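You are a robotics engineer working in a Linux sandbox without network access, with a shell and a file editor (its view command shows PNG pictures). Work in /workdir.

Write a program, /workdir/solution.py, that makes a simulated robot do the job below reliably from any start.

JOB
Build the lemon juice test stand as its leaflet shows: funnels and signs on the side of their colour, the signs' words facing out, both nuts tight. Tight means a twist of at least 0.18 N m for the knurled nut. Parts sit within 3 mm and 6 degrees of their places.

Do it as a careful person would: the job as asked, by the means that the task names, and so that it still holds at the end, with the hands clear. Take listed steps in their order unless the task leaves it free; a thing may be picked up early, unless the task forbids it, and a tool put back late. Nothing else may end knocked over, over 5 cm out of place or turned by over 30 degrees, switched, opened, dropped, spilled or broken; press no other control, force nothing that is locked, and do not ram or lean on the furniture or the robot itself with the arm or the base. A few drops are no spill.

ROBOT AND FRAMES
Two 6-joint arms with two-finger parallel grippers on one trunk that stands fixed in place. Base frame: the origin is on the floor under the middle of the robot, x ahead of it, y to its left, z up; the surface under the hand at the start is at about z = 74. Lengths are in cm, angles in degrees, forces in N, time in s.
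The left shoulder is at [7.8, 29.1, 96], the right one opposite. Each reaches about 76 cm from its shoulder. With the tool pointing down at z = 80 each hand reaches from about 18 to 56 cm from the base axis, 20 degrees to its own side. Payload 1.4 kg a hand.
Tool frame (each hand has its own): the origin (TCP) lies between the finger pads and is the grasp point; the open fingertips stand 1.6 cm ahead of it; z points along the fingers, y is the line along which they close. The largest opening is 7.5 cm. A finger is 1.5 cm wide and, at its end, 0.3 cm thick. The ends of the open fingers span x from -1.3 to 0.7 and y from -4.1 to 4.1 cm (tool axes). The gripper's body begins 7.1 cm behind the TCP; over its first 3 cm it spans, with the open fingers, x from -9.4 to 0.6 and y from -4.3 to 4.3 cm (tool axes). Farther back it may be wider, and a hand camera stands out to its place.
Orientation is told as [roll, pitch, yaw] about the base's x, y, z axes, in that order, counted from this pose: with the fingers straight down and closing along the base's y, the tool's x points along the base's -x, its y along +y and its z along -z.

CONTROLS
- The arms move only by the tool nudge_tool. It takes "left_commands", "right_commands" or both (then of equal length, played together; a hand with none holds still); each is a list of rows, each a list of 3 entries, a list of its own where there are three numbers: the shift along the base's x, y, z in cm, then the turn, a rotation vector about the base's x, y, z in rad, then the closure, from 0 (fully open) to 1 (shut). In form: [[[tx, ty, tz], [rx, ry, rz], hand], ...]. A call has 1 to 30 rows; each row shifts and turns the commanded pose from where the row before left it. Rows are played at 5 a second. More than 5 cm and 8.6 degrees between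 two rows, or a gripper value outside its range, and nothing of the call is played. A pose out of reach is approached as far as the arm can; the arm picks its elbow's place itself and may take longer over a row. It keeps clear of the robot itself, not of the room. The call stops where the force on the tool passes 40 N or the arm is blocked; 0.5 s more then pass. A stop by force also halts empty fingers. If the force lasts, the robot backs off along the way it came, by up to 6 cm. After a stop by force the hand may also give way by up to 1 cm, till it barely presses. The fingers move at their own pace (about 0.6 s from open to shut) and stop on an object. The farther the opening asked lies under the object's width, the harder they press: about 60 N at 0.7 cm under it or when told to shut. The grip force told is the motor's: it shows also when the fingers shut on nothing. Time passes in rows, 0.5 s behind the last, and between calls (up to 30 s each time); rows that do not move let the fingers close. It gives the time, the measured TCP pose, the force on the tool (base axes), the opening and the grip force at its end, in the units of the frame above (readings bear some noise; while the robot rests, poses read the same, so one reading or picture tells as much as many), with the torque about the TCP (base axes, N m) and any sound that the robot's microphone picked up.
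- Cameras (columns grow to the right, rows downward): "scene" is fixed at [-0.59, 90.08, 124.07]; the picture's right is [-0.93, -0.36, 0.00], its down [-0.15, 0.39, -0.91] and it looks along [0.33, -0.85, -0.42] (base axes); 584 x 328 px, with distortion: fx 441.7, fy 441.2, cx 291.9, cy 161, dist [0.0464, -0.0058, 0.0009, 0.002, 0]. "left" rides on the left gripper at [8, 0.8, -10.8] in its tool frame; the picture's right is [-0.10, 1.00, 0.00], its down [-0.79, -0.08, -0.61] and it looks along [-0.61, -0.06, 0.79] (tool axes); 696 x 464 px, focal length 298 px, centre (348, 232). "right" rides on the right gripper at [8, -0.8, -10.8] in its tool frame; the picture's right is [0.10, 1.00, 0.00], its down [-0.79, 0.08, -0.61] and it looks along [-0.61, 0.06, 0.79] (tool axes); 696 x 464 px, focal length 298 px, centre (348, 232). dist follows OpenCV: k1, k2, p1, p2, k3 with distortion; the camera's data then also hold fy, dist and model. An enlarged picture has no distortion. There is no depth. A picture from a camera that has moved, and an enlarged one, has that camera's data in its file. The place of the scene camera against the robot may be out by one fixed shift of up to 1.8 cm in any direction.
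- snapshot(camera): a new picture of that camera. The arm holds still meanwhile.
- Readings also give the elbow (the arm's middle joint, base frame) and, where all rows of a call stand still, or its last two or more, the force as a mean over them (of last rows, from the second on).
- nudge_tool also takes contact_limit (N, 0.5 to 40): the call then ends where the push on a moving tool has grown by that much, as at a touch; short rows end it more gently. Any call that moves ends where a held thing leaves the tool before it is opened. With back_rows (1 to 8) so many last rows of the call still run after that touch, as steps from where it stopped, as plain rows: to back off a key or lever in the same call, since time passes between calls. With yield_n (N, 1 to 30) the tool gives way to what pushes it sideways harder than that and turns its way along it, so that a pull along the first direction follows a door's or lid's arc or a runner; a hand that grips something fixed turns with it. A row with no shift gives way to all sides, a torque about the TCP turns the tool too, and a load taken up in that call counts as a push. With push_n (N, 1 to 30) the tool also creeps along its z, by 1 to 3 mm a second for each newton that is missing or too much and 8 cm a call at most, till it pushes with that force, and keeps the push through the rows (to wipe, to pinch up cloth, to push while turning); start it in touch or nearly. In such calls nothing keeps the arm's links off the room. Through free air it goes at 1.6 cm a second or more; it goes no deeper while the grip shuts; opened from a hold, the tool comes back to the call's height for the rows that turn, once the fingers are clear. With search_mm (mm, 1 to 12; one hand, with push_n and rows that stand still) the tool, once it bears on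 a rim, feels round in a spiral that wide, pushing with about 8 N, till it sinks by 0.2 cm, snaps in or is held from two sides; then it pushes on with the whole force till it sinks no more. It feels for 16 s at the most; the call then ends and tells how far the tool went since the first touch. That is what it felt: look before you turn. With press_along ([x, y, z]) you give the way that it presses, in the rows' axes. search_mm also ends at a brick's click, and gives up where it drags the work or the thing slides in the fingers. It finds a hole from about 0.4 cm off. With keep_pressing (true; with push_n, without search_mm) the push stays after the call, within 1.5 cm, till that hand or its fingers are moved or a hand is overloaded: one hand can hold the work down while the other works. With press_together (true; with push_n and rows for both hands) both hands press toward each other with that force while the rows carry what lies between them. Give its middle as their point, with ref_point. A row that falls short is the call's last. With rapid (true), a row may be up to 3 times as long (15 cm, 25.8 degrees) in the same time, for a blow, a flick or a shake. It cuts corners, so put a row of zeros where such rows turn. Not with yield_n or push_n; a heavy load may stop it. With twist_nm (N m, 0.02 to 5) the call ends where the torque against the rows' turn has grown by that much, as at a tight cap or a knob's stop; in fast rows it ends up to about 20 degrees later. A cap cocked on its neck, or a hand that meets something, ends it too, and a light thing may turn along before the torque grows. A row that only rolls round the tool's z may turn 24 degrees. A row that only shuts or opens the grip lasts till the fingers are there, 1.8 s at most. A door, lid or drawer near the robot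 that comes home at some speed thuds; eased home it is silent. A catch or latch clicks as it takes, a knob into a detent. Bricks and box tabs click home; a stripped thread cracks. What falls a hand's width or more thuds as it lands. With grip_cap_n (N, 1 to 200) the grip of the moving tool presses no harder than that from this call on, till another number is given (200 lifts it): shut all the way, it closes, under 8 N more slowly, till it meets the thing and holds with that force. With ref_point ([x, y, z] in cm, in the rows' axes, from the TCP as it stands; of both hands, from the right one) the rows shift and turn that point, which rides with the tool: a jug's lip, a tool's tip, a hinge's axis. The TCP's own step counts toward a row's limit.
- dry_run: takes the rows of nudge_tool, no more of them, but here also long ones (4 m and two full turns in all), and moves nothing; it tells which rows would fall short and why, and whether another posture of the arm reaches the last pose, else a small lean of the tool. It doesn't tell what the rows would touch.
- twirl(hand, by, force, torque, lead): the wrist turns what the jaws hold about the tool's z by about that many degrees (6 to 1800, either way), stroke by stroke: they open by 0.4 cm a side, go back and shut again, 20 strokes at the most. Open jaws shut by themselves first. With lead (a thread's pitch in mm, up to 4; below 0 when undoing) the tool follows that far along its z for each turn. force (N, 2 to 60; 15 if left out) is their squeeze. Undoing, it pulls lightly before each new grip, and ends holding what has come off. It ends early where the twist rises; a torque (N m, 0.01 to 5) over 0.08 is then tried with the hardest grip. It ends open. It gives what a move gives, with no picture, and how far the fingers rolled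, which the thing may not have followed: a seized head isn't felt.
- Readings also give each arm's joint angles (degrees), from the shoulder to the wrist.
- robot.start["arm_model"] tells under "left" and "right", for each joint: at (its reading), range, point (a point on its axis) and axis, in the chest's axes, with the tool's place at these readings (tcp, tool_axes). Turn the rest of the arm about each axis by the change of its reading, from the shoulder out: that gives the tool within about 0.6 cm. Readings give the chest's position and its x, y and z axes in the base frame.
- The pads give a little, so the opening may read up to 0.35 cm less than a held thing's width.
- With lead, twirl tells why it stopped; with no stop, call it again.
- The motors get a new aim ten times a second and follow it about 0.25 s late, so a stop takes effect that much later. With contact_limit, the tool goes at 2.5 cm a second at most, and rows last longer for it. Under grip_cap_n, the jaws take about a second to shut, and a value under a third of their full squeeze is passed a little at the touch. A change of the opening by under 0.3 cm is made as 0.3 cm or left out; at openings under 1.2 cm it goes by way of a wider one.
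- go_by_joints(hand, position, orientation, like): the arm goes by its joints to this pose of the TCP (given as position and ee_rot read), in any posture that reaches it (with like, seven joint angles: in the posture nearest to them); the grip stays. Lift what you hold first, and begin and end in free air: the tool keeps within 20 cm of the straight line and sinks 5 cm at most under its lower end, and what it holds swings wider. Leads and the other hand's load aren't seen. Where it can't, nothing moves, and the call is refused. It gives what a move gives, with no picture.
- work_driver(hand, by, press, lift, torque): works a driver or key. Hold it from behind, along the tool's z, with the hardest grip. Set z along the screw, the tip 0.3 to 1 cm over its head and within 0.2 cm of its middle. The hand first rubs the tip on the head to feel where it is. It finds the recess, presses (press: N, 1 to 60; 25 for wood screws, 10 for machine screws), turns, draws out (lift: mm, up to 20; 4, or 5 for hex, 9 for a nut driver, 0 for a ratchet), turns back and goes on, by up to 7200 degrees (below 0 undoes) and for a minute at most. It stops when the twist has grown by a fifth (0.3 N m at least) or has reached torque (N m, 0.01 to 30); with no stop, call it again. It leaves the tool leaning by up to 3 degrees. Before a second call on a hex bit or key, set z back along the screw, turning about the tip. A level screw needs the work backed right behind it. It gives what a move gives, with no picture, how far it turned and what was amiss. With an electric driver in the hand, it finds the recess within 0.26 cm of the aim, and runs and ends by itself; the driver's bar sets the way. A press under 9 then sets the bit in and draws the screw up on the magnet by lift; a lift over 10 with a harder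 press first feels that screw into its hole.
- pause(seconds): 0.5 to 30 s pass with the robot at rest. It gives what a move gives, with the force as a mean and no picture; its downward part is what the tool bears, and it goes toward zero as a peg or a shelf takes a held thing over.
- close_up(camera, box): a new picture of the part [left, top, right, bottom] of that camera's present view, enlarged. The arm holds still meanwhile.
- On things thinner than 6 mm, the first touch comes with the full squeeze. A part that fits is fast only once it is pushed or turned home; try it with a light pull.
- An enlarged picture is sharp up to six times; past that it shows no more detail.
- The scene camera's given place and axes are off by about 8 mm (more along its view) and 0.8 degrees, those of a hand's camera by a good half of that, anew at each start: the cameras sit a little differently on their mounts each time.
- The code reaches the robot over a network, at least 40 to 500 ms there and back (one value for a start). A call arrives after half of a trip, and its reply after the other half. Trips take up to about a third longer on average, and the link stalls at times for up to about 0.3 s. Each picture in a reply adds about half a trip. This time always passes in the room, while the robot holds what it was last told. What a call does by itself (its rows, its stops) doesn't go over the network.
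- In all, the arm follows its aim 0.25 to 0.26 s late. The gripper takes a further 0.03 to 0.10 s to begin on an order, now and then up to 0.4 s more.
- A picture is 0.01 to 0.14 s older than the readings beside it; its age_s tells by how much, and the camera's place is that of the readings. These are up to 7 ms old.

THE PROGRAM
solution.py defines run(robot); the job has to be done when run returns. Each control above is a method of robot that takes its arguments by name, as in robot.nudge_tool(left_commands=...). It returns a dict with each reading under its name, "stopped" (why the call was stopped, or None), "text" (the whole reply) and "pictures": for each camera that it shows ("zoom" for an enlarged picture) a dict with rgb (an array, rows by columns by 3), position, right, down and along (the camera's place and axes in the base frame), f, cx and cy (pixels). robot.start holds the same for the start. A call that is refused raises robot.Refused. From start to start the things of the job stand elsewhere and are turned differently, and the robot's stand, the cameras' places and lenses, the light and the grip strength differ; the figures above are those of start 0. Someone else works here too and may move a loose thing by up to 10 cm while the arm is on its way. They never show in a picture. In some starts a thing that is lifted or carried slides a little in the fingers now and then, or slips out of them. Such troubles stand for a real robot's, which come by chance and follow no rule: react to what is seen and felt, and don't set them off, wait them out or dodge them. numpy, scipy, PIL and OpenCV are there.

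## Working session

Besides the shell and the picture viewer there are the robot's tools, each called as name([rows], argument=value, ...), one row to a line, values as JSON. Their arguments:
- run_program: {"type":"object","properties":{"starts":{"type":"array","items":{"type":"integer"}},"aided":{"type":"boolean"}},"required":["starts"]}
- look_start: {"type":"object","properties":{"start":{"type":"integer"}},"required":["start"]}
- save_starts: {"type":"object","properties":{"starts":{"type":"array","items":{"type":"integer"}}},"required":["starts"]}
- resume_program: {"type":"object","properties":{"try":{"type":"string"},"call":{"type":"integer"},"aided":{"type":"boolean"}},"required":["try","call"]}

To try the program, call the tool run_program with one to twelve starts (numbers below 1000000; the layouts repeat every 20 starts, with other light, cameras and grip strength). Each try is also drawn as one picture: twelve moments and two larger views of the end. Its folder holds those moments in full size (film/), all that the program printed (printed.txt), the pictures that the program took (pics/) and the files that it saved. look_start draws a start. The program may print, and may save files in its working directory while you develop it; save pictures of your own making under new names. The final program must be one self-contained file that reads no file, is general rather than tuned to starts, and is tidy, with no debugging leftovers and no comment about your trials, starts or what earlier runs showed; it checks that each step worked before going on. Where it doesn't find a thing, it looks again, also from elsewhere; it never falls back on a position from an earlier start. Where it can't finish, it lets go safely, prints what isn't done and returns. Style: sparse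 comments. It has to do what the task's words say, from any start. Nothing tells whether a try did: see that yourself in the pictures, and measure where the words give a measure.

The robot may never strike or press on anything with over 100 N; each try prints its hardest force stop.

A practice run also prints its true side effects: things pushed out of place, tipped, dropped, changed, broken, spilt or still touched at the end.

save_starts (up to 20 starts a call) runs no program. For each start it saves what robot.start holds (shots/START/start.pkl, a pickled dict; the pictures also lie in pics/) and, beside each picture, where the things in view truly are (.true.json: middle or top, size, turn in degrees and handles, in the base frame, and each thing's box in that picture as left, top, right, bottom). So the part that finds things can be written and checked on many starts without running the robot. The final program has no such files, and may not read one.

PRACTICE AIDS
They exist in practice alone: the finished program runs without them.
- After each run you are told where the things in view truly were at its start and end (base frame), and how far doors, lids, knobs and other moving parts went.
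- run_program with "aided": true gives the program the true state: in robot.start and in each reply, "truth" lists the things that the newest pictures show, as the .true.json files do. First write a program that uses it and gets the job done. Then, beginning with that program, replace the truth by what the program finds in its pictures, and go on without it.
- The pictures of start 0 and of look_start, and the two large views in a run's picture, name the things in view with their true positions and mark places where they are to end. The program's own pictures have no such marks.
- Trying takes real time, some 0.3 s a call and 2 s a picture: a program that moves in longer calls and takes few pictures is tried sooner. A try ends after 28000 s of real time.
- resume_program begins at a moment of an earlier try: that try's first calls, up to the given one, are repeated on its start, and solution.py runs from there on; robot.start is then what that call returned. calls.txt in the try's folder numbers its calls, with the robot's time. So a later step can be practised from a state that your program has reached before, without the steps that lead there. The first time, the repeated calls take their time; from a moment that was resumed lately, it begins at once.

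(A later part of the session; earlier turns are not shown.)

```bash
cd /workdir && cat src/h_plan.py src/i_survey.py
```

```text
# ---------------------------------------------------------------- choosing grasps

TILTS = (-30, -15, 0, 7, 14, 21, 28, 35, 42, 49, 56, 63)
BACK_OFF, STAND_OFF = 4.0, 9.0
AIR = (shift(*np.transpose([(31, 0, 101), (37, 0, 105)]))[:, None] @ np.block([
    [Rotation.random(2500, random_state=0).as_matrix(), np.zeros((2500, 3, 1))],
    [np.zeros((2500, 1, 3)), np.ones((2500, 1, 1))]])).reshape(-1, 4, 4)


class Grasp:
    """A tool pose in a part's frame, the opening to come with, and the width between the pads."""

    def __init__(self, pose, opening, width, cost=0.0):
        self.pose, self.opening, self.width, self.cost = pose, opening, width, cost


def pinch(x, y, tips, depth, heading, tilt):
    """The tool pose with the fingertips down at the height tips, and their last stretch centred on x, y."""
    face = grid(np.arange(-3, 0.61, 0.05), [0], np.arange(-1, 1.61, 0.05))
    face = apply(pointing(0, tilt), face[face[:, 0] >= finger_back(face[:, 2])])
    low = face[:, 2].min()
    ahead = face[face[:, 2] < low + depth, 0].mean() if tilt else 0.0
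    return standing(x, y, tips, heading) @ shift(-ahead, 0, -low) @ pointing(0, tilt)


def make_grasps():
    def family(places, tips, depth, opening, width, cost=0.0, tilts=TILTS, best=None):
        level = {tilt: pinch(0, 0, tips, depth, 0, tilt) for tilt in tilts}
        return [Grasp(standing(x, y, 0, heading) @ level[tilt], opening, width, cost + (best is not None) * max(0, (best or 0) - tilt) / 10)
                for x, y, heading in places for tilt in tilts]

    def centred(step, first=0):
        return [(0, 0, heading) for heading in range(first, 360, step)]

    rim = [(4.08 * np.sin(np.radians(a)), -4.08 * np.cos(np.radians(a)), a + side)
           for a in range(45, 316, 15) for side in (0, 180)]
    along = [(x, 0, heading) for x in (-1.6, 0, 1.6) for heading in (0, 180)]
    by_foot = [Grasp(shift(z=4.6) @ turn(Y, 180) @ g.pose, g.opening, g.width)
               for g in family(along, 3.1, 1.5, 2.2, 0.4, tilts=(0, 21, 42, 49))]
    return dict(
        sign=family(centred(180, 90), 2.3, 1.8, 7.5, 5.6) + family(centred(180), 2.7, 1.8, 2.2, 0.4, 1.5) + by_foot,
        glass=family(centred(15), 4.8, 1.8, 6.4, 4.3) + family(centred(15), 6.3, 1.3, 6.4, 4.35, 2.0, (56, 63, 67)),
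        post=family(centred(90), 7.5, 1.8, 3.8, 1.8),
        bridge=family(centred(180, 90), 0.3, 0.9, 7.5, 6.9, tilts=TILTS[2:]),
        nut=family(centred(15), 0.3, 1.2, 4.4, 2.55),
        funnel=family(rim, 4.55, 0.8, 2.2, 0.45, 1.0) + family([(0, -5.4, 90), (0, -5.4, 270)], 4.0, 1.4, 3.2, 1.4, best=35),
        sieve=family(centred(90), 1.6, 1.4, 3.2, 1.36),
        cone=family(centred(30, 15), 1.15, 1.0, 6.6, 4.65))


def make_pinch_lines():
    """Ways to pinch a part that lies anyhow: a frame whose y is the line of closing, the width, how far the tips may pass it."""
    def across(z, width, reach, step=15, first=0):
        return [(standing(0, 0, z, heading), width, reach) for heading in range(first, 360, step)]

    def by_faces(places, width, reach):
        return [(place @ turn(X, way), width, reach) for place in places for way in (-90, 90)]

    return dict(
        sign=across(2.3, 5.6, 0.9, 180, 90) + across(2.3, 0.4, 0.6, 180),
        glass=across(3.6, 4.1, 1.0),
        post=across(6.2, 1.8, 0.9, 90),
        bridge=across(0.6, 5.6, 0.9, 180) + by_faces(shift(0, [-1.5, 1.5], 0.6), 1.2, 0.9),
        nut=across(0.9, 2.5, 0.7),
        funnel=across(0.9, 3.66, 0.8),
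        sieve=across(2.4, 1.36, 0.6, 90) + by_faces(turn(Z, np.arange(0, 360, 15)) @ shift(4.1, 0, 1.15), 0.3, 0.2),
        cone=across(1.3, 4.7, 0.9))


def make_peeks(face):
    """Poses, in a part's frame, for an empty hand whose camera is to look along the z of one of its faces."""
    mount, found = nominal_mount(0), []
    for heading, slant, roll in itertools.product(range(0, 360, 45), (10, 28), range(0, 360, 45)):
        camera = face @ turn(Z, heading) @ turn(X, slant) @ turn(Z, roll) @ shift(z=-18) @ turn(X, -22)
        found.append(Grasp(camera @ inv(mount), FULL_OPENING, FULL_OPENING))
    return found


GRASPS, PINCH_LINES = make_grasps(), make_pinch_lines()
PEEKS = dict(cone=make_peeks(np.eye(4)), sign=make_peeks(shift(z=2.3) @ turn(X, -90)))


def rescue_grasps(part):
    """Grasps from above for a part that has fallen over."""
    found = []
    for line, width, reach in PINCH_LINES[part.kind]:
        T = part.pose @ line
        closing = T[:3, 1].copy()
        level = np.cross(closing, [0, 0, 1]) + [1e-6, 0, 0]
        T[:3, :3] = np.column_stack([level, closing, np.cross(level, closing)]) / [norm(level), 1, norm(level)]
        reach = min(reach, T[2, 3] - TABLE - abs(closing[2]) * (width / 2 + 1) - 0.12)
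        balls = hand_balls(0, width + 0.8)
        for tilt in TILTS if reach > 0 else ():
            pose = inv(part.pose) @ T @ pinch(0, 0, -reach, 2 * reach, 0, tilt)
            gaps = [solid.distance(apply(pose, balls[:, :3])) - balls[:, 3] for solid in part.shape.solids]
            if np.min(gaps) > 0.1:
                found.append(Grasp(pose, min(width + 2, FULL_OPENING), width, 1 + 4 * abs(closing[2])))
    return found


def effort(arm, tools, moves, easy_tilt=50):
    """How awkward these tool poses are, with the moves (lift, back) that go with them; inf where out of reach."""
    q = arm.joints(tools)
    room = leeway(q)
    able = room > 1
    for lift, back in moves:
        room[able] = np.minimum(room[able], leeway(arm.joints(shift(z=lift) @ tools[able] @ shift(z=-back))))
    tilt = 180 - lean_of(tools)
    cost = 4 / np.maximum(room, 1) + (tilt / easy_tilt) ** 2 + (q[..., 4] / 60) ** 2 + (q[..., 5] / 150) ** 2 + (q[..., 0] / 90) ** 4
    cost += (np.maximum(56 - q[..., 2], 0) / 12) ** 2
    return np.where(room > 1.5, cost, np.inf)


def alike(tools, tool):
    return (norm(tools[..., :3, 3] - tool[:3, 3]) < 3) & ((tools[..., :3, :3] * tool[:3, :3]).sum((-1, -2)) > 2.95)


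def passing_costs(givers, takers):
    """For each pair of grasps the cost of handing over from one to the other; inf where the hands would touch."""
    def gaps(holding, coming):
        balls = np.array([np.vstack([hand_balls(0, g.opening) - [0, 0, back, 0, 0] for back in (0, 1.5, 4, STAND_OFF)]) for g in coming])
        points = apply(np.array([g.pose for g in coming]), balls[..., :3])
        sizes = balls[..., 3] + 1.0 * (1 - balls[..., 4])
        return np.array([np.min([solid.distance(apply(inv(T), points)) - sizes
                                 for solid, T in hand_solids(g.pose, g.width) + [(CAMERA, g.pose)]], (0, 2)) for g in holding])

    gap = np.minimum(gaps(givers, takers), gaps(takers, givers).T)
    facing = np.array([g.pose[:3, 2] for g in givers]) @ np.array([g.pose[:3, 2] for g in takers]).T
    return np.where(gap > 0.45, 5 + facing + 0.7 / np.maximum(gap, 0.1), np.inf)


def meeting(room, part, arm, grasp, offers):
    """A pose in the air at which one arm holds the part and the other has one of the offered poses at it."""
    poses, moves = AIR @ shift(z=-part.shape.height / 2), [(0, STAND_OFF)]
    cost = effort(arm, poses @ grasp.pose, moves, 120)
    poses, cost = poses[np.isfinite(cost)], cost[np.isfinite(cost)]
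    cost = cost[:, None] + effort(arm.mate, poses[:, None] @ np.array([g.pose for g in offers]), moves, 120)
    for hand, tool in part.setbacks:
        tools = poses[:, None] @ (grasp.pose if hand is arm else np.array([g.pose for g in offers]))
        cost += 3 * alike(tools, tool)
    for n, k in zip(*np.unravel_index(np.argsort(cost, axis=None)[:min(40, np.isfinite(cost).sum())], cost.shape)):
        gap, balls = 4, []
        for hand, g in ((arm, grasp), (arm.mate, offers[k])):
            q = hand.joints(poses[n] @ g.pose @ shift(z=[0, -STAND_OFF]))
            gap = min(gap, room.clearance(hand, q, g.opening, without=[part]).min())
            balls.append(room.balls(hand, q[:1], g.opening))
        (a, size_a), (b, size_b) = balls
        apart, links = norm(a[0, :, None] - b[0]) - size_a[:, None] - size_b, len(LINK_SIZES)
        if gap > TRAVEL_GAP and min(apart[:links].min(), apart[:, :links].min()) > 3:
            return poses[n], offers[k]
    return None


class Planner:
    """Seeks the easiest way to take a part to one of the goals, by way of the table or the other hand if need be.

    A hold is an arm with a grasp; cost rates each hold at each pose: the part's own, the goals and the stops."""

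    def __init__(self, room, part, goals):
        self.room, self.part, self.holder = room, part, room.holder(part)
        self.grasps = list(GRASPS[part.kind])
        if self.holder:
            self.grasps.append(Grasp(inv(self.holder.load[1]), self.holder.grasp.opening, self.holder.grasp.width))
        elif lean_of(part.pose) > 6:
            self.grasps += rescue_grasps(part)
        self.held, self.own = np.array([g.pose for g in self.grasps]), np.array([g.cost for g in self.grasps])
        self.moves, self.checked, self.meetings = [(lift_for(part), 0), (0, BACK_OFF)], set(), {}
        self.poses, self.first_stop = np.array([part.pose, *goals]), 1 + len(goals)
        self.poses[0, 2, 3] += max(TABLE - corners_of(part)[:, 2].min(), 0)
        self.cost = self.rate(self.poses)
        self.passing = np.full((2, len(self.grasps), len(self.grasps)), np.inf)

    def rate(self, poses):
        tools = poses[:, None] @ self.held
        cost = np.stack([effort(arm, tools, self.moves) + self.own / 2 for arm in self.room.arms], 1)
        for arm, tool in self.part.setbacks:
            cost[:, self.room.arms.index(arm)] += 3 * alike(tools, tool)
        return cost

    def cheapest(self, changes):
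        """The best series of steps (how, pose's index, arm, grasp), each but the last leading to a new hold."""
        cost, count = self.cost, len(self.grasps)
        have = cost[0].copy()
        if self.holder:
            have[:] = np.inf
            have[self.room.arms.index(self.holder), -1] = 0
        trails = {hold: [] if self.holder else [("pick", 0, *hold)] for hold in np.ndindex(have.shape)}
        best = np.inf, []
        for left in range(changes, -1, -1):
            total = have + cost[1:self.first_stop]
            n, a, g = np.unravel_index(total.argmin(), total.shape)
            if total[n, a, g] < best[0]:
                best = total[n, a, g], trails[a, g] + [("seat", n + 1, a, g)]
            if not left:
                return best
            put = (have + cost).reshape(len(cost), -1)
            put[:self.first_stop] = np.inf
            by_table, by_air = put.min(1)[:, None, None] + cost + 3, (have[:, :, None] + self.passing)[::-1]
            further = {}
            for a, g in trails:
                n, giver = by_table[:, a, g].argmin(), by_air[a, :, g].argmin()
                if by_table[n, a, g] < by_air[a, giver, g]:
                    before = divmod(put[n].argmin(), count)
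                    further[a, g] = trails[before] + [("table", n, *before), ("pick", n, a, g)]
                else:
                    further[a, g] = trails[1 - a, giver] + [("air", giver, a, g)]
            have, trails = np.minimum(by_table.min(0), by_air.min(1)), further
            have[:, len(GRASPS[self.part.kind]):] = np.inf

    def holds_up(self, how, n, a, g):
        """Strikes what would touch something in this step; tells if there was nothing new to check."""
        arm = self.room.arms[a]
        if how == "air":
            if (n, a, g) not in self.meetings:
                self.meetings[n, a, g] = meeting(self.room, self.part, arm.mate, self.grasps[n], [self.grasps[g]])
            if self.meetings[n, a, g] is None:
                self.passing[1 - a, n, g] = np.inf
            return self.meetings[n, a, g] is not None
        if (n, a) in self.checked:
            return True
        self.checked.add((n, a))
        height = DEPTH[self.part.kind] + 0.3 if 0 < n < self.first_stop else self.part.shape.height / 2
        cameras, others = (self.poses[n] @ self.held @ arm.mount)[:, :3, 3], self.room.solids([self.part])
        for spot in apply(self.poses[n], ring(1.5, height, 4)):
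            self.cost[n, a] += ~Eye(shift(*spot)).sees(cameras, others)
        least = np.where(np.arange(len(self.grasps)) < len(GRASPS[self.part.kind]), 0.85, 0.5)
        for opening in {grasp.opening for grasp in self.grasps}:
            for lift, back in [(0, 0)] + self.moves:
                which = np.flatnonzero(np.isfinite(self.cost[n, a]) & [grasp.opening == opening for grasp in self.grasps])
                if len(which):
                    q = arm.joints(shift(z=lift) @ self.poses[n] @ self.held[which] @ shift(z=-back))
                    self.cost[n, a, which[self.room.clearance(arm, q, opening, without=[self.part]) < least[which]]] = np.inf
        return False

    def search(self, changes):
        while True:
            total, steps = self.cheapest(changes)
            if all([self.holds_up(*step) for step in steps]):
                return total, steps

    def steps(self):
        """A list of (how, arm, grasp, the part's pose)."""
        if self.part.kind == "nut":
            self.cost[1:] += (180 - lean_of(self.poses[1:, None] @ self.held))[:, None] / 4
        total, steps = self.search(0)
        stops = free_poses(self.room, self.part) if total > 5 and self.part.kind != "sign" else []
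        if stops:
            self.poses, self.cost = np.vstack([self.poses, stops]), np.vstack([self.cost, self.rate(np.array(stops))])
            total, steps = self.search(2)
        standard = len(GRASPS[self.part.kind])
        usable = [standard] if self.holder else np.flatnonzero(np.isfinite(self.cost[0]).any(0))
        for givers in (usable, np.arange(standard)):
            if total > (8 if self.part.kind == "sign" or givers is usable else 100) and len(givers):
                self.passing[:, givers, :standard] = passing_costs([self.grasps[g] for g in givers], self.grasps[:standard])
                total, steps = self.search(4)
        if not steps:
            raise NoWay(f"no grasp gets the {self.part.name} to its place")
        self.total = total #dev
        return [(how, self.room.arms[a], self.grasps[g], self.meetings[n, a, g][0] if how == "air" else self.poses[n])
                for how, n, a, g in steps]


def lift_for(part):
    return dict(sign=3.0, post=3.6).get(part.kind, max(2.5, DEPTH[part.kind] + 1.4))


def turned(pose, period, step=15):
    return [pose @ turn(Z, angle) for angle in np.arange(0, 360, period or step)]


def free_poses(room, part, margin=2.2, keep_out=(), count=14):
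    """Free places on the table for a part, well spread, in many headings."""
    front, _, right, left = room.table
    places = grid(np.arange(max(front, 22), 60, 1.5), np.arange(right, left, 1.5), [TABLE])
    yaws = np.arange(0, 360, 15) + yaw_of(part.pose)
    long = part.kind == "bridge"
    outline = grid(np.arange(-14, 15, 2), (-2.8, 0, 2.8), [0]) if long else ring(part.shape.radius, 0, 12)
    outline = np.vstack([outline, np.zeros(3)])
    poses = standing(*places.T[:, :, None], yaws[:12] if long else yaws[:1]).reshape(-1, 4, 4)
    points = apply(poses, outline)
    gap = np.minimum(points[..., 0] - front + 1.0, np.minimum(points[..., 1] - right, left - points[..., 1]) - 3).min(1)
    for solid, T in room.solids([part]) + room.fixtures + list(keep_out):
        points[..., 2] = np.clip(apply(T, solid.corners)[:, 2].mean(), TABLE, TABLE + 5)
        gap = np.minimum(gap, solid.gap(T, points, 5).min(1))
        poses, points, gap = poses[gap > margin], points[gap > margin], gap[gap > margin]
    worth = gap - 0.15 * np.abs(poses[:, 0, 3] - 35) - 0.06 * np.abs(poses[:, 1, 3])
    found = []
    while len(found) < count * (4 if long else 1) and np.isfinite(worth).any():
        found.append(poses[worth.argmax()])
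        d = step_to(found[-1], poses)
        worth[(norm(d[:, :2]) < 6) & (np.abs(d[:, 5]) < 20)] = -np.inf
    return [T for pose in found for T in turned(pose, 180 * long)]


# ---------------------------------------------------------------- the first look round

LOOSE = (("funnel", "red", 1), ("funnel", "blue", 1), ("cone", None, 2), ("sieve", None, 2), ("nut", None, 2), ("glass", None, 2))


def look_from(room, x, y, z, tilt):
    """Both hands go to a place high over the table, mirrored, and take a picture."""
    paths = {}
    for arm in room.arms:
        postures = arm.joints(shift(x, np.arange(y, 0, -2) * arm.side, z) @ pointing(0, tilt))
        centres, radii = room.balls(arm, postures, FULL_OPENING)
        gaps = np.min([wall.distance(centres) - radii for wall, _ in room.walls], (0, 2))
        paths[arm] = arm.with_lead(arm.timed([postures[np.argmax(gaps > TRAVEL_GAP)]], 3))
    send(paths)
    return [room.look(arm) for arm in room.arms]


def calibrate_on_slab(room):
    views, sightings = [], []

    def add(view):
        views.append(view)
        fit = slab_in(view)
        if fit:
            sightings.append((view, view.inverse @ fit.pose))

    for count, place in enumerate(((25, 27, 107, 0), (33, 25, 109, 25), (30, 18, 108, 12), (36, 20, 104, 20))):
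        if count < 2 or len(sightings) < 2:
            for view in look_from(room, *place):
                add(view)
    if not sightings:
        raise Trouble("the slab is nowhere to be seen")
    slab = calibrate(room.arms, sightings, {})
    room.fixtures.append((block((slab[0, 3] + 4, 120), (-70, 70), (60, 108)), np.eye(4)))
    for arm in room.arms:
        room.park(arm.mate)
        for q in telling_postures(room, arm, slab, 7):
            room.travel(arm, q)
            add(room.look(arm))
    room.park(room.arms[1])
    own = {arm: [view for view in views if view.arm is arm] for arm in room.arms}
    slab = calibrate(room.arms, sightings, {arm: fingers_in(own[arm]) for arm in room.arms})
    say('calibrated', len(sightings), slab[:2, 3], yaw_of(slab), [a.errors for a in room.arms]) #dev
    for view in views:
        tool = view.arm.tool_at(view.posture)
        view.set_pose(tool @ view.arm.camera_mount())
        view.hands = hand_solids(tool, FULL_OPENING)
    for arm in room.arms:
        arm.wood = wood_of(own[arm])
    return slab, views


def take_stock(room, slab, views):
    """Lists the parts that the views show; gives the leaflet's stand, and tells if no part is missing."""
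    front, back, right, left = room.table
    area, top = (front + 0.5, min(back, front + 58), right + 1, left - 1), (front + 1, back - 1, right + 1, left - 1)
    room.parts = [Part("slab", slab)]
    leaflet = [(Solid(SHAPES["leaflet"].solids[0].corners * 1.04), find_leaflet(views, slab) @ shift(-0.5, 0, -0.3))]
    bridge = find_bridge(views, area, room.solids() + leaflet)
    if bridge is not None:
        room.parts.append(Part("bridge", bridge))
    for kind, colour, count in LOOSE:
        if kind == "sieve":
            rack = find_rack(views, area, room.solids() + leaflet)
            if rack is not None:
                room.parts += [Part("rack", rack)] + [Part(k, rack @ T, c) for k, c, T in rack_seats()]
        poses = find_loose(views, Part(kind, None, colour), area, top, room.solids() + leaflet, count)
        room.parts += [Part(kind, pose, colour) for pose in poses]
    return leaflet, len(room.parts) == 17


def survey(room):
    slab, views = calibrate_on_slab(room)
    rounds = (((-24, 18, 100, 0), (-24, 40, 100, 0), (-14, 38, 102, 14)), ((-30, 30, 102, -10), (-12, 20, 104, 25), (-10, 42, 104, 35)))
    room.walls = walls(*np.clip(find_table(views)[2:], (-60, 43), (-43, 60)))
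    for places in rounds:
        for ahead, y, z, tilt in places:
            views += look_from(room, np.clip(slab[0, 3] + ahead, 25, 42), y, z, tilt)
        room.table = find_table(views)
        room.walls = walls(*room.table[2:])
        fixtures, complete = take_stock(room, slab, views)
        if complete:
            break
    room.fixtures = fixtures
    say('stock', np.array(room.table), [(p.name, p.pose[:2, 3], round(float(yaw_of(p.pose)))) for p in room.parts]) #dev
```

```bash
cd /workdir && cat src/j_hands.py
```

```text
# ---------------------------------------------------------------- taking and placing

GRIP_FORCE = dict(sign=25, glass=14, post=30, bridge=30, nut=25, funnel=30, sieve=25, cone=20)
# How far a part is inside what takes it.
DEPTH = dict(sign=1.0, glass=0.7, post=1.6, bridge=2.2, nut=0.4, funnel=2.4, sieve=1.0, cone=2.8)
# For each try at a seat: how far to aim beyond it, as the camera looks, and how far to swing the part's ends.
ASIDE = ((0.05, 0), (0.03, 0), (0.15, 0), (0.03, 0), (-0.09, 0), (0.03, 0.1), (0.03, -0.1), (0.25, 0), (-0.19, 0))


def in_the_way(room, *parts):
    held = [s for arm in room.arms if arm.load and arm.load[0] not in parts for s in arm.load[0].solids(arm.tool @ arm.load[1])]
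    return room.solids(parts) + held


def fit_resting(room, part, views, sideways=0.3, turning=1.5, guess=None, vertical=0.12):
    shape, guess = part.shape, levelled(part.pose if guess is None else guess)
    angles = np.array([0.4, 0.4, turning])
    if lean_of(guess) > 1:
        levers = [norm(np.delete(apply(inv(shape.middle), shape.corners), axis, 1)).max() for axis in (X, Y, Z)]
        angles = np.maximum(np.minimum(np.degrees(sideways / np.array(levers)), 10), [0, 0, turning])
    spread = spread_in(guess @ shape.middle, guess, np.r_[0, 0, 0, angles * [1, 1, shape.period > 0]])
    spread[:3, :3] = np.diag([sideways, sideways, vertical])
    fit = Fit(shape, guess, spread, views, in_the_way(room, part))
    say('    see', part.name, round(fit.match, 2), round(fit.weakest, 2), fit.count, step_to(guess, fit.pose)) #dev
    return fit


def fit_held(room, arm, views, looseness=1.0):
    """Updates how the part lies in the hand, trying also whether it has slid."""
    part, held = arm.load
    tool, others = arm.tool, in_the_way(room, part)

    def fit_within(*sigmas):
        return Fit(part.shape, tool @ held, spread_in(tool, tool @ held, np.array(sigmas)), views, others)

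    fit = fit_within(*looseness * np.array([0.12, 0.04, 0.12, 0.8, 1.5, 0.8]))
    for sigmas in ((0.5, 0.08, 0.6, 1.5, 4.5, 1.5), (0.7, 0.12, 0.9, 3, 14, 3)):
        slid = fit_within(*sigmas)
        if slid.worth > fit.worth + 0.12 * fit.good:
            fit = slid
            fit.slid = True #dev
        if fit.good:
            arm.load = part, inv(tool) @ fit.pose
            break
    say('    held', part.name, round(fit.match, 2), round(fit.weakest, 2), fit.count, step_to(held, inv(tool) @ fit.pose), 'SLID' * hasattr(fit, 'slid')) #dev
    return fit


def look_at_held(room, arm, looseness=1.0):
    return fit_held(room, arm, [room.look(arm, corners_of(arm.load[0], arm.tool @ arm.load[1]))], looseness)


def close_on(arm, part, grasp, pose):
    held = inv(arm.tool) @ pose
    arm.grip(0, GRIP_FORCE[part.kind])
    say('    width', arm.width) #dev
    if not max(grasp.width - 0.6, 0.4 * grasp.width) < arm.width < grasp.width + 0.4:
        arm.grip(grasp.opening)
        arm.line(arm.tool @ shift(z=-BACK_OFF))
        raise Trouble(f"the fingers missed the {part.name}")
    arm.load, arm.grasp = (part, shift(y=-(held @ grasp.pose)[1, 3]) @ held), grasp


def look_round(room, part, place, closely=False):
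    """Pictures of a place from three sides, keeping clear of all that may lie about it."""
    arm = min(room.arms, key=lambda arm: (bool(arm.load), -arm.side * place[Y]))
    column = drum((13, 0), (13, max(corners_of(part)[:, 2].max() - TABLE, 5)))
    views, fixtures = [], room.fixtures
    room.fixtures = fixtures + [(column, standing(*part.pose[:2, 3]))]
    try:
        room.park(arm.mate)
        q = room.viewpoints(arm, place, (24, 50) if closely else (32, 58), 4000, partner=True)
        eyes = (arm.tool_at(q) @ arm.mount)[:, :3, 3]
        sight = place - eyes
        slope = np.degrees(np.arcsin(-sight[:, 2] / norm(sight)))
        cost = np.abs(slope - 60) + norm(sight) + 60 * ~Eye(shift(*place)).sees(eyes, room.solids([part]))
        for bearing in np.array([-45, 0, 45]) * arm.side:
            turned_off = np.abs(np.degrees(np.arctan2(sight[:, 1], sight[:, 0])) - bearing)
            for k in np.argsort(cost + turned_off)[:3]:
                with contextlib.suppress(NoWay):
                    room.travel(arm, q[k])
                    size = norm(part.shape.body - part.shape.middle[:3, 3]).max() + 2.5
                    views.append(room.look(arm, place + size * np.vstack([np.eye(3), -np.eye(3)]) if closely else None))
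                    break
            cost = cost + 40 * (norm(eyes - eyes[k]) < 8) if len(q) else cost
    finally:
        room.fixtures = fixtures
    return views


def likeliest(room, part, views, guesses):
    """The best score, for colour and edges together, that the part gets at a guess or anywhere else, and the pose."""
    votes, found = colour_votes(room, part, views), [(0, part.pose)]
    turning = dict(sieve=25, cone=9).get(part.kind, 2)
    for k, guess in enumerate([*guesses, *tumbled(votes, part.shape, room.table)]):
        fit = fit_resting(room, part, views, 0.4, turning, guess, 0.3)
        colour = max(votes(apply(fit.pose, part.shape.body)).mean(), 0.3 * (k < len(guesses)))
        found.append((0.5 * colour + fit.worth * min(1, fit.count / 60), levelled(fit.pose)))
        say('      like', round(colour, 2), round(found[-1][0], 2), (fit.pose @ part.shape.middle)[:3, 3], round(lean_of(fit.pose))) #dev
    return max(found, key=lambda option: option[0])


def find_again(room, part, *guesses):
    """Seeks a part, however it may lie: round its last place, then all over the table. Gives the wide views of it."""
    front, _, right, left = room.table
    last, guesses = np.r_[(part.pose @ part.shape.middle)[:2, 3], TABLE + 3], [part.pose, *guesses]
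    elsewhere = grid((front + 12, front + 40), np.linspace(right + 20, left - 20, 3), [TABLE + 3])
    for place in [last, *sorted(elsewhere, key=lambda place: norm(place - last))]:
        views = look_round(room, part, place)
        score, pose = likeliest(room, part, views, guesses) if views else (0, None)
        if score > 0.6:
            close = look_round(room, part, (pose @ part.shape.middle)[:3, 3], closely=True) or views
            score, pose = likeliest(room, part, close, [pose])
            say('    found again', part.name, round(score, 2), (pose @ part.shape.middle)[:3, 3], round(lean_of(pose))); truth(part.kind) #dev
        if score > 0.75:
            if norm(step_to(part.pose, pose)) > 10 or lean_of(pose) > 6:
                part.keyed = part.kind not in ("sign", "cone")
            if part.kind == "sign" and not part.keyed:
                pose, part.keyed = read_sign(max(close, key=lambda view: abs(apply(inv(pose), view.eye)[Y])), pose)
            if part.kind == "bridge" and lean_of(pose) > 90:
                pose = levelled(pose @ part.shape.middle @ turn(X, 180) @ inv(part.shape.middle))
            part.pose = pose
            return views
    raise Lost(f"the {part.name} is not to be found")


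def pick(room, arm, part, grasp):
    """Takes the part and lifts it, unless a closer look calls for another plan."""
    room.park(arm.mate)
    arm.opening = grasp.opening
    room.travel(arm, arm.joints(part.pose @ grasp.pose @ shift(z=-BACK_OFF)))
    view = room.look(arm, np.vstack([corners_of(part, shift(d, d) @ part.pose) for d in (-0.7, 0.7)]))
    fit = fit_resting(room, part, [view], 0.4, 3 if part.keyed and part.kind == "cone" else dict(sieve=25, cone=9).get(part.kind, 3))
    if not fit.good:
        raise Astray(f"the {part.name} is not where it was")
    pose = fit.pose
    if part.kind == "sign" and abs(apply(inv(pose), view.eye)[Y]) > 5:
        pose, read = read_sign(view, pose)
        part.keyed |= read
    change = step_to(part.pose, pose)
    part.pose = levelled(pose)
    if norm(change[3:]) > (6 if lean_of(part.pose) < 1 else 15) or norm(change[:3]) > 1.2:
        return
    tool = part.pose @ grasp.pose
    arm.follow(np.vstack([arm.straight(A, B) for A, B in ((arm.tool, tool @ shift(z=-3)), (tool @ shift(z=-3), tool))]), 1.0)
    say('    came', step_to(arm.tool, tool)) #dev
    arm.trim(tool, np.eye(4), 0.08, 4)
    for _ in range(2):
        if not -0.25 < arm.tool[2, 3] - tool[2, 3] < 0.15:
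            arm.sink(arm.tool[2, 3] - tool[2, 3], np.eye(4))
            say('    sank', step_to(arm.tool, tool)) #dev
    if np.ptp(corners_of(part)[:, 2]) < 0.9:
        arm.sink(arm.tool[2, 3] - tool[2, 3] + 0.4, np.eye(4))
        say('    touched', step_to(arm.tool, tool)) #dev
    close_on(arm, part, grasp, part.pose)
    look_at_held(room, arm)
    arm.line(shift(z=lift_for(part)) @ arm.tool)
    look_at_held(room, arm, 0.6)


def hand_over(room, part, taker, grasp, pose):
    giver = taker.mate
    room.park(taker)
    room.travel(giver, giver.joints(pose @ inv(giver.load[1])))
    look_at_held(room, giver, 0.7)
    pose, taker.opening = giver.tool @ giver.load[1], grasp.opening
    room.travel(taker, taker.joints(pose @ grasp.pose @ shift(z=-STAND_OFF)))
    for back, doubt in ((3.5, 0.5), (1.5, 0.15), (0, 0.1)):
        view = room.look(taker, np.vstack([corners_of(part, shift(d, d, d) @ pose) for d in (-doubt, doubt)]))
        view.hands = hand_solids(taker.tool, taker.width) + hand_solids(pose @ inv(giver.load[1]), giver.width)
        fit = Fit(part.shape, pose, doubt * np.array([1, 1, 1, 4, 4, 4]), [view])
        say('    offered', round(fit.match, 2), round(fit.weakest, 2), fit.count, step_to(pose, fit.pose)) #dev
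        if fit.match < 0.47 and back > 1:
            taker.line(pose @ grasp.pose @ shift(z=-STAND_OFF))
            raise Trouble(f"the {part.name} can't be made out in the other hand")
        pose = fit.pose if fit.match > 0.47 else pose
        taker.line(pose @ grasp.pose @ shift(z=-back), 0.8)
        say('    came', step_to(taker.tool, pose @ grasp.pose @ shift(z=-back))) #dev
    close_on(taker, part, grasp, pose)
    giver.load = None
    giver.grip(giver.grasp.opening)
    giver.line(giver.tool @ shift(z=-STAND_OFF))
    look_at_held(room, taker, 1.5)


def show_to_mate(room, arm):
    """Shows the other hand what the part's outline leaves open: a cone's square socket, or a sign's words."""
    (part, held), viewer = arm.load, arm.mate
    found = meeting(room, part, arm, Grasp(inv(held), arm.grasp.opening, arm.grasp.width), PEEKS[part.kind])
    if not found:
        raise Trouble(f"the {part.name} can't be brought into view")
    pose, peek = found
    part.setbacks += [(arm, pose @ inv(held)), (viewer, pose @ peek.pose)]
    room.park(viewer)
    room.travel(arm, arm.joints(pose @ inv(held)))
    look_at_held(room, arm, 0.7)
    pose = arm.tool @ arm.load[1]
    room.travel(viewer, viewer.joints(pose @ peek.pose))
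    view = room.look(viewer, np.vstack([corners_of(part, shift(d, d, d) @ pose) for d in (-1, 1)]))
    pose = Fit(part.shape, pose, [0.6, 0.6, 0.6, 2, 2, 2], [view]).pose
    if part.kind == "sign":
        proper, part.keyed = read_sign(view, pose)
    else:
        options = pose @ turn(Z, [0, 30, 60])
        matches = [Fit(SHAPES["socket"], T, [0.04] * 3 + [1.5] * 3, [view], search=False).match for T in options]
        say('    socket', np.array(matches)) #dev
        proper, part.keyed = options[np.argmax(matches)], max(matches) > sorted(matches)[1] + 0.2
    arm.load = part, arm.load[1] @ inv(pose) @ proper


def let_go(room, arm, goal):
    part, held = arm.load
    arm.relax()
    part.pose, arm.load = upright(arm.tool @ held), None
    arm.grip(arm.grasp.opening)
    arm.line(arm.tool @ shift(z=-BACK_OFF))
    settled = shift(z=goal[2, 3] - part.pose[2, 3]) @ part.pose
    view = room.look(arm, np.vstack([corners_of(part), corners_of(part, settled)]))
    fit = max((fit_resting(room, part, [view], guess=T) for T in (settled, part.pose)), key=lambda fit: fit.worth)
    if not fit.good:
        raise Astray(f"the {part.name} has not stayed where it was put")
    part.pose = fit.pose


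def fit_support(room, support, views, shape=None, apart=(), looseness=1.0):
    guess = upright(support.pose) if looseness >= 1 else support.pose
    fit = Fit(shape or support.shape, guess, np.array([0.25, 0.25, 0.2, 0.6, 0.6, 0.7]) * looseness, views,
              in_the_way(room, support, *apart))
    say('    base', support.name, round(fit.match, 2), round(fit.weakest, 2), fit.count, step_to(support.pose, fit.pose)) #dev
    if fit.good:
        support.pose = fit.pose
    return fit


def aim(room, arm, seat, yaw, looseness=0.3):
    """Looks at the held part and its seat together; gives the pose that the part is to have."""
    part, held = arm.load
    if part.kind == "bridge":
        posts = [seat.below("post", s) for s in (-1, 1)]
        views = [room.look(arm)] + [room.look(arm, apply(post.pose, ring(3, POST_TOP))) for post in posts]
        fit_held(room, arm, views, looseness)
        fit = fit_support(room, seat.support, views, SHAPES["frame"], posts, max(looseness, 0.4))
    else:
        views = [room.look(arm)] if seat.support.kind in ("slab", "bridge") else []
        views.append(room.look(arm, np.vstack([corners_of(part, arm.tool @ held), corners_of(part, seat.pose())])))
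        fit_held(room, arm, views[-1:], looseness)
        fit = fit_support(room, seat.support, views, looseness=max(looseness, 0.4))
    if looseness > 1 and not fit.good:
        raise Unseen(f"the {seat.support.name} can't be made out")
    return seat.pose() @ turn(Z, yaw)


def insert(room, arm, seat, goal):
    """Lowers the held part into its seat; after a miss it aims anew, and later a little aside."""
    part = arm.load[0]
    depth, yaw = DEPTH[part.kind], yaw_of(inv(seat.pose()) @ goal)
    radius, entered = part.shape.radius if part.shape.period else 0.1, min(0.4, depth / 2)

    def tool_for(height):
        return shift(z=height) @ goal @ inv(arm.load[1])

    def height():
        return (arm.tool @ arm.load[1])[2, 3] - goal[2, 3]

    def askew():
        return step_to(arm.tool @ arm.load[1], goal)[5] * bool(part.shape.period)

    def press_home():
        arm.line(moved(arm.tool @ arm.load[1], [0, 0, -height() - 0.2, 0, 0, askew()]) @ inv(arm.load[1]), 0.6, free=False)
        say('    down', step_to(goal, arm.tool @ arm.load[1])) #dev
        if height() > 0.15:
            arm.wiggle(3, arm.load[1])

    room.park(arm.mate)
    room.travel(arm, arm.joints(tool_for(depth + 1.4)))
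    beyond = 0.0
    for attempt, (ahead, twist) in enumerate(ASIDE):
        if attempt % 3 == 0:
            arm.line(tool_for(depth + 1.4), 0.6, free=False)
            goal = aim(room, arm, seat, yaw, 1.5)
        arm.line(tool_for(depth + 0.35), 0.8, free=not attempt)
        say('    came', step_to(goal, arm.tool @ arm.load[1])) #dev
        arm.trim(shift(z=depth) @ goal, arm.load[1], 0.07, 3, radius)
        goal = aim(room, arm, seat, yaw)
        sight = goal[:3, 3] + [0, 0, depth] - (arm.tool @ arm.mount)[:3, 3]
        sight /= norm(sight[:2])
        target = moved(goal, [*(ahead + beyond) * sight[:2], depth - 0.05, 0, 0, np.degrees(twist / max(radius, 2))])
        arm.trim(target, arm.load[1], radius=radius)
        if height() > depth + 0.6:
            arm.sink(height() - depth - 0.25, arm.load[1])
            arm.trim(target, arm.load[1], tries=4, radius=radius)
        arm.sink(height() - depth + 0.6, arm.load[1])
        say('    probe', depth, step_to(goal, arm.tool @ arm.load[1])) #dev
        if height() > depth - entered:
            arm.wiggle(2.5, arm.load[1])
            say('    wiggle', step_to(goal, arm.tool @ arm.load[1])) #dev
        if height() < depth - entered:
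            press_home()
        goal = aim(room, arm, seat, yaw)
        say('    seen', step_to(goal, arm.tool @ arm.load[1]), round(beyond, 2)) #dev
        truth(part.kind) #dev
        if height() < (0.8 if part.kind == "post" else min(0.3, depth / 2.5)):
            if part.kind in ("funnel", "sieve") and abs(askew()) > 2:
                press_home()
            return
        # A part that stands on the rim has a known height, which tells how far along the line of sight it is.
        if abs(height() - depth) < 0.25:
            beyond = float(np.clip(0.8 * (height() - depth) / min(sight[Z], -0.3), -0.25, 0.35))
        arm.line(shift(z=depth + 0.8 - height()) @ arm.tool, 0.5, free=False)
    raise Trouble(f"the {part.name} does not go in")


def set_down(room, arm, pose):
    room.park(arm.mate)
    room.travel(arm, arm.joints(shift(z=2.5) @ pose @ inv(arm.load[1])))
    look_at_held(room, arm, 0.7)
    arm.line(shift(z=0.3) @ pose @ inv(arm.load[1]), 0.7)
    arm.line(shift(z=-0.3) @ pose @ inv(arm.load[1]), 0.5, free=False)
    say('    set', step_to(pose, arm.tool @ arm.load[1])) #dev
    let_go(room, arm, pose)


# ---------------------------------------------------------------- the nuts

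PITCH, THREAD, NUT_OPENING, TIGHTENING = 0.1, 0.6, 5.4, 0.35


def widest_sweep(room, nut):
    """The arm, the hold and the headings with which a nut can be turned farthest at a stroke."""
    headings, options = np.arange(-140, 141, 10.0), []
    for arm, tilt in itertools.product(room.arms, range(0, 50, 7)):
        hold = pinch(0, 0, 0.55, 1.0, 0, tilt)
        able = np.ones(len(headings), bool)
        for height in (-THREAD, 3.0):
            q = arm.joints(standing(*nut.pose[:2, 3], nut.pose[2, 3] + height, headings) @ hold)
            able &= leeway(q) > 4
        able[able] = room.clearance(arm, q[able], NUT_OPENING, without=[nut]) > 1 if able.any() else False
        labels, count = ndimage.label(able)
        for run in (headings[labels == k + 1] for k in range(count)):
            span = min(np.ptp(run), 180)
            options.append((span - 1.5 * tilt, arm, hold, run.mean() + span / 2, span))
    if not options or max(option[4] for option in options) < 30:
        raise NoWay("the nut is out of reach")
    return max(options, key=lambda option: option[0])[1:]


def swing(arm, nut, hold, start, end, speed, press=0.0, **options):
    """Swings the hand round the nut's axis; gives the heading reached and the reply."""
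    headings = np.linspace(start, end, int(abs(end - start) / 4) + 2)
    heights = nut.pose[2, 3] + np.minimum(headings - start, 0) * PITCH / 360
    path = arm.timed(arm.joints(standing(*nut.pose[:2, 3], heights, headings) @ hold)[1:], speed)
    push = np.array([arm.bracing(np.array([0, 0, -press]), np.eye(4), q) for q in path])
    reply = arm.send(arm.with_lead(path) + push, **options)
    return end + wrap(yaw_of(arm.tool @ inv(hold)) - end), reply


def screw_on(room, seat):
    """Runs a nut down its stud stroke by stroke, then tightens it."""
    nut = seat.part
    arm, hold, start, span = widest_sweep(room, nut)

    def gap():
        views = [room.look(arm), room.look(arm, corners_of(nut))]
        fit_support(room, seat.support, views)
        fit = fit_resting(room, nut, views[1:])
        if not fit.good or norm(step_to(seat.pose(), fit.pose)[:2]) > 0.7:
            raise Trouble("the nut is not on its stud")
        nut.pose = upright(fit.pose)
        truth('nut') #dev
        return step_to(seat.pose(), nut.pose)[Z] + THREAD

    def come():
        arm.opening = NUT_OPENING
        room.travel(arm, arm.joints(standing(*nut.pose[:3, 3] + [0, 0, 3], start) @ hold))
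        gap()
        arm.line(standing(*nut.pose[:3, 3], start) @ hold)

    def grip(force):
        for _ in range(3):
            arm.grip(0, force)
            if abs(arm.width - 2.4) < 0.3:
                return
            say('   MISSED', arm.width) #dev
            arm.grip(NUT_OPENING)
            arm.line(shift(z=3) @ arm.tool)
            come()
        raise Trouble("the fingers miss the nut")

    def stroke(left):
        """Turns the nut and swings back; tells if it met a stop."""
        force, speed = (28, 3) if left < 0.15 else (15, 5)
        grip(force)
        heading, reply = swing(arm, nut, hold, start, start - span, speed, 1.5 * (left > THREAD - 0.15), twist_nm=0.2)
        if not reply["stopped"]:
            idling.append(reply[arm.name + "_torque"][Z])
        say('   stroke', round(start - heading), arm.width, reply[arm.name + '_torque']) #dev
        arm.relax()
        arm.grip(NUT_OPENING)
        nut.pose = shift(z=(heading - start) * PITCH / 360) @ nut.pose
        swing(arm, nut, hold, heading, start, 5)
        return bool(reply["stopped"])

    def tighten():
        """Turns in short steps till the wrist reads enough more than it did while the nut ran free."""
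        grip(60)
        heading, torque = start, 0
        while torque < TIGHTENING and heading > start - span + 6:
            _, reply = swing(arm, nut, hold, heading, heading - 6, 1.5)
            heading -= 6
            torque = reply[arm.name + "_torque"][Z] - np.median(idling)
            say('   tighten', start - heading, round(torque, 2), arm.width); truth('nut') #dev
        arm.relax()
        arm.grip(NUT_OPENING)
        return torque >= TIGHTENING

    idling = [0.1]
    room.park(arm.mate)
    come()
    for count in range(int(360 * 10 / span)):
        if count % 3 == 0:
            left = gap()
            say('   gap', left) #dev
        if stroke(left - count % 3 * span * PITCH / 360) and gap() < 0.15:
            if tighten():
                arm.line(shift(z=3) @ arm.tool)
                return
            swing(arm, nut, hold, yaw_of(arm.tool @ inv(hold)), start, 5)
    raise Trouble("the nut does not get tight")
```

```bash
cd /workdir && cat src/k_job.py dev/rec.py
```

```text
# ---------------------------------------------------------------- the job

class Seat:
    """A place in the stand: on top of its supports, at an offset in the first one's frame."""

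    def __init__(self, room, kind, side):
        self.room, self.kind, self.side = room, kind, side
        self.colour = ("red" if side > 0 else "blue") if kind in ("sign", "funnel") else kind
        self.name = kind + {1: " on the red side", 0: "", -1: " on the blue side"}[side]
        self.part, self.done = None, False

    def below(self, kind, side=None):
        return next(s.part for s in self.room.seats if s.kind == kind and side in (None, s.side))

    @property
    def support(self):
        if self.kind in ("nut", "funnel"):
            return self.below("bridge")
        if self.kind in ("sieve", "cone"):
            return self.below("funnel" if self.kind == "sieve" else "sieve", self.side)
        return self.room.parts[0]

    def pose(self):
        slab, T, s = self.room.parts[0].pose, self.support.pose, self.side
        if self.kind in ("nut", "funnel"):
            T = T @ turn(Z, 180 * (abs(yaw_of(inv(slab) @ T)) > 90))
        x, y, rim = dict(
            sign=(SLOT_X, SLOT_Y, SLAB_TOP), glass=(RING_X, ROW_Y, SLAB_TOP), post=(SOCKET_X, ROW_Y, SLAB_TOP),
            bridge=(0, ROW_Y, SLAB_TOP - DEPTH["post"] + POST_TOP), nut=(SOCKET_X, 0, POST_TOP - POST_WOOD),
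            funnel=(RING_X, 0, BRIDGE_TOP), sieve=(0, 0, FUNNEL_TOP), cone=(0, 0, 3.2))[self.kind]
        T = T @ shift(s * x, y, rim - DEPTH[self.kind])
        return standing(*T[:3, 3], yaw_of(slab)) if self.kind == "sieve" else T

    def takes(self, part):
        miss = inv(self.pose()) @ part.pose
        askew = wrap(yaw_of(miss), part.shape.period) if part.shape.period else 0
        low = -0.45 - THREAD * (self.kind == "nut")
        return (part.keyed and norm(miss[:2, 3]) < 0.7 and low < miss[2, 3] < 0.45 and abs(askew) < 4.5 and lean_of(miss) < 6)


def check_stand(room, views):
    """Follows the slab if it has moved, seeks each part that the views should show but don't, and reopens emptied seats."""
    slab = room.parts[0]
    sightings = [fit.pose for fit in map(slab_in, views) if fit]
    if sightings and all(norm(step_to(slab.pose, T) * [1, 1, 0, 0, 0, 0.25]) > 1 for T in sightings):
        move = standing(*sightings[0][:2, 3], slab.pose[2, 3], yaw_of(sightings[0])) @ inv(slab.pose)
        for part in [p for p in room.parts if p.done or p is slab]:
            part.pose = move @ part.pose
    for part in room.parts[1:]:
        if part.kind == "rack" or room.holder(part):
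            continue
        view, = best_views(views, part.shape, part.pose, in_the_way(room, part), 1)
        if share_seen(view, part.shape, part.pose, in_the_way(room, part)) > 0.6 and norm(part.pose[:3, 3] - view.eye) < 55:
            fit = fit_resting(room, part, [view], 0.4, dict(sieve=25, cone=9).get(part.kind, 2), vertical=0.25)
            say('    CHECK', part.name, part.done, round(fit.match, 2), round(fit.weakest, 2), fit.count, round(norm(part.pose[:3, 3] - view.eye))) #dev
            if fit.match < 0.2:
                with contextlib.suppress(Lost):
                    find_again(room, part)
                    reopen(room, part)


def reopen(room, part):
    for seat in room.seats:
        if seat.part is part and not seat.takes(part):
            seat.part, seat.done, part.done = None, False, False


def recover(room, arm, part, guesses):
    """Draws the hand back from where a part has gone astray, and finds it and all that it has moved."""
    with contextlib.suppress(Trouble):
        arm.line(arm.tool @ shift(z=-BACK_OFF))
    check_stand(room, find_again(room, part, *guesses))


def step_on(room, part, goals, seat=None):
    """Takes the next step toward one of the goals, in a seat or on the table; tells if the part is there."""
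    steps = Planner(room, part, goals).steps()
    (how, arm, grasp, pose), origin = steps[0], part.pose
    say(room.robot.t, len(room.robot.log), part.name, [(h, a.name, round(180 - lean_of(g.pose)), T[:2, 3]) for h, a, g, T in steps]) #dev
    try:
        if how == "pick":
            pick(room, arm, part, grasp)
        elif seat and not part.keyed:
            show_to_mate(room, room.holder(part))
            return False
        elif how == "air":
            hand_over(room, part, arm, grasp, pose)
        elif how == "table" or not seat:
            set_down(room, arm, pose)
        else:
            insert(room, arm, seat, pose)
            let_go(room, arm, pose)
            say('    result', step_to(seat.pose(), part.pose), seat.takes(part)); truth(part.kind) #dev
            return seat.takes(part)
        return how == "seat"
    except Trouble as trouble:
        say('    TROUBLE', trouble) #dev
        part.setbacks.append((arm, pose @ grasp.pose))
        with contextlib.suppress(Trouble):
            if isinstance(trouble, Astray):
                recover(room, arm, part, [origin, pose])
                return bool(seat) and seat.takes(part)
            if isinstance(trouble, Unseen):
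                check_stand(room, look_round(room, seat.support, seat.pose()[:3, 3]))
        return False


def make_way(room, part, goals):
    """Moves aside the nearest loose part that keeps the hands from this one."""
    parts = room.parts
    loose = [p for p in parts if p is not part and not p.done and p.kind not in ("slab", "rack", "sign")]
    loose.sort(key=lambda p: norm(p.pose[:2, 3] - part.pose[:2, 3]))
    for count, other in enumerate(loose[:4]):
        room.parts = [p for p in parts if p not in loose[:count + 1]]
        try:
            Planner(room, part, goals).steps()
        except NoWay:
            continue
        finally:
            room.parts = parts
        places = free_poses(room, other, keep_out=[(drum((20, 0), (20, 9)), upright(part.pose))])
        if places and any(step_on(room, other, places) for _ in range(8)):
            return
    raise Trouble(f"no grasp gets the {part.name} to its place")


def find_missing(room):
    listed = collections.Counter((part.kind, part.colour) for part in room.parts)
    for kind, colour in (collections.Counter((seat.kind, seat.colour) for seat in room.seats) - listed).elements():
        part = Part(kind, standing(45, 0), None if colour == kind else colour)
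        find_again(room, part)
        room.parts.append(part)


def fill(room, seat):
    """Puts a part in the seat, unless an earlier seat turns out to be empty."""
    free = [p for p in room.parts if (p.kind, p.colour) == (seat.kind, seat.colour) and not p.done]
    part = min(free, key=lambda p: (not room.holder(p), norm(p.pose[:2, 3] - seat.pose()[:2, 3])))
    for _ in range(24):
        goals = turned(seat.pose(), 30 if part.kind == "cone" and not part.keyed else part.shape.period)
        try:
            if step_on(room, part, goals, seat):
                part.done, seat.part = True, part
        except NoWay:
            make_way(room, part, goals)
        if seat.part or seat is not next_seat(room):
            return
    raise Trouble(f"the {part.name} could not be put in its place")


def next_seat(room):
    return next((seat for seat in room.seats if not seat.done), None)


def build(room):
    for _ in range(len(room.seats) + 8):
        seat = next_seat(room)
        if not seat:
            return
        if not seat.part:
            fill(room, seat)
        try:
            if seat.part and seat.kind == "nut":
                screw_on(room, seat)
            seat.done = bool(seat.part)
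            checkpoint(room, f'{seat.kind}{seat.side}') #dev
        except Trouble as trouble:
            say('    TROUBLE', trouble) #dev
            for arm in room.arms:
                arm.grip(NUT_OPENING)
            find_again(room, seat.part)
            reopen(room, seat.part)


def withdraw(room):
    """Sets down whatever is still held and draws both hands back."""
    for arm in room.arms:
        with contextlib.suppress(Trouble, Lost):
            if arm.load:
                part = arm.load[0]
                any(step_on(room, part, free_poses(room, part)) for _ in range(4))
    for arm in room.arms + room.arms[:1]:
        with contextlib.suppress(Trouble):
            room.park(arm)


def run(robot):
    room = Room(robot)
    room.seats = [Seat(room, kind, side) for kind in ("sign", "glass", "post", "bridge", "nut", "funnel", "sieve", "cone")
                  for side in ((0,) if kind == "bridge" else (1, -1))]
    try:
        survey(room)
        find_missing(room)
        checkpoint(room, 'survey') #dev
        build(room)
    except (Trouble, Lost, robot.Refused) as trouble:
        say(traceback.format_exc()) #dev
        print(f"Stopped: {trouble}.")
    withdraw(room)
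    left = [seat.name for seat in room.seats if not seat.done]
    print("Not done: " + ", ".join(left) if left else "The stand is built.")
import pickle, time, base64, zlib, traceback, io
np.set_printoptions(precision=2, suppress=True, linewidth=220)
def say(*a):
    print(*[str(x).replace('array(','').replace('np.float64','') for x in a],file=open('say.txt','a'))
class Rec:
    def __init__(s,robot,base=0):
        s._r=robot;s.start=robot.start;s.Refused=robot.Refused;s.log=[None]*base+[('start',{},s.strip(robot.start))];s.t=0;s.views=[]
    def strip(s,r):
        r=dict(r)
        if 'pictures' in r: r['pictures']={k:{a:b for a,b in p.items() if a!='rgb'} for k,p in r['pictures'].items()}
        return r
    def __getattr__(s,name):
        if name.startswith('__'): raise AttributeError(name)
        def f(**kw):
            try: r=getattr(s._r,name)(**kw)
            except s.Refused as e:
                s.log.append((name,kw,{'refused':str(e)}));say('   REFUSED',len(s.log)-1,e);raise
            s.log.append((name,kw,s.strip(r)));s.t=r.get('time_s',s.t);s.last=r
            if r.get('stopped'): say('   STOP',len(s.log)-1,r['stopped'])
            for l in r.get('text','').split('\n'):
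                if 'sound' in l or 'heard' in l: say('   SOUND',len(s.log)-1,l)
            return r
        return f
    def save(s): pickle.dump(s.log,open('log.pkl','wb'))
class _P(pickle.Pickler):
    def persistent_id(s,o):
        if isinstance(o,type) and globals().get(o.__name__) is o and o.__module__==Room.__module__: return ('c',o.__name__)
        if type(o).__name__=='Rec': return ('r',)
        if isinstance(o,Shape):
            for k,v in SHAPES.items():
                if v is o: return ('s',k)
def dumps(o):
    b=io.BytesIO();_P(b).dump(o);return b.getvalue()
def loads(data,robot):
    class U(pickle.Unpickler):
        def persistent_load(s,p): return robot if p[0]=='r' else globals()[p[1]] if p[0]=='c' else SHAPES[p[1]]
    return U(io.BytesIO(data)).load()
class Halt(BaseException): pass
STOP_AT=None;STATE=None
def checkpoint(room,name):
    n=len(room.robot.log)-1
    open(f'ck_{n:04d}_{name}.pkl','wb').write(dumps(room));say('CK',n,name,room.robot.t,round(time.time()-T0),round(time.process_time()))
    if name==STOP_AT: raise Halt()
T0=time.time()
_Fit=Fit
class Fit(_Fit):
    def __init__(s,shape,guess,spread,views,others=(),*a,**k):
        super().__init__(shape,guess,spread,views,others,*a,**k)
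        kind=[n for n,v in SHAPES.items() if v is shape]
        if kind and REC and all(hasattr(v,'call') for v in views):
            with open('fits.pkl','ab') as f: f.write(dumps(dict(kind=kind[0],guess=guess,spread=s.spread,pose=s.pose,match=s.match,others=[(o.corners,T) for o,T in others],views=[dict(call=v.call,f=v.f,centre=v.centre,pose=v.pose,hands=[(o.corners,T) for o,T in v.hands]) for v in views])))
_look=Room.look
def _looked(room,arm,points=None):
    v=_look(room,arm,points);v.call=len(room.robot.log)-1;cv2.imwrite(f'p{v.call}.png',v.rgb[:,:,::-1]);return v
Room.look=_looked
REC=None
_run=run
def run(robot):
    global REC
    REC=r=Rec(robot,STATE[0] if STATE else 0)
    try:
        if STATE: resumed(loads(zlib.decompress(base64.b64decode(STATE[1])),r))
        else: _run(r)
    except Halt: pass
    except Exception:
        say(traceback.format_exc());print(traceback.format_exc()[-600:])
    finally: r.save()
def truth(*names):
    for l in REC.log[:-6:-1]:
        if l and l[2].get('truth'):
            T=l[2]['truth'];T=T['things'] if isinstance(T,dict) and 'things' in T else T
            say('    TRUE',[tuple(v for k,v in t.items() if k not in('box','size','foot_top_z')) for t in T if any(n in t['name'] for n in names)]);return
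def fresh(room):
    room.arms[0].mate,room.arms[1].mate=room.arms[::-1]
    for p in room.parts: p.shape=SHAPES[p.kind]
    for a in room.arms:
        if not hasattr(a,'gain'): a.gain,a.bias,a.threshold=np.ones(6),np.zeros(6),np.full((2,6),1.35)
def resumed(room):
    fresh(room)
    try: build(room)
    except (Trouble,Lost): say(traceback.format_exc())
    withdraw(room)
```

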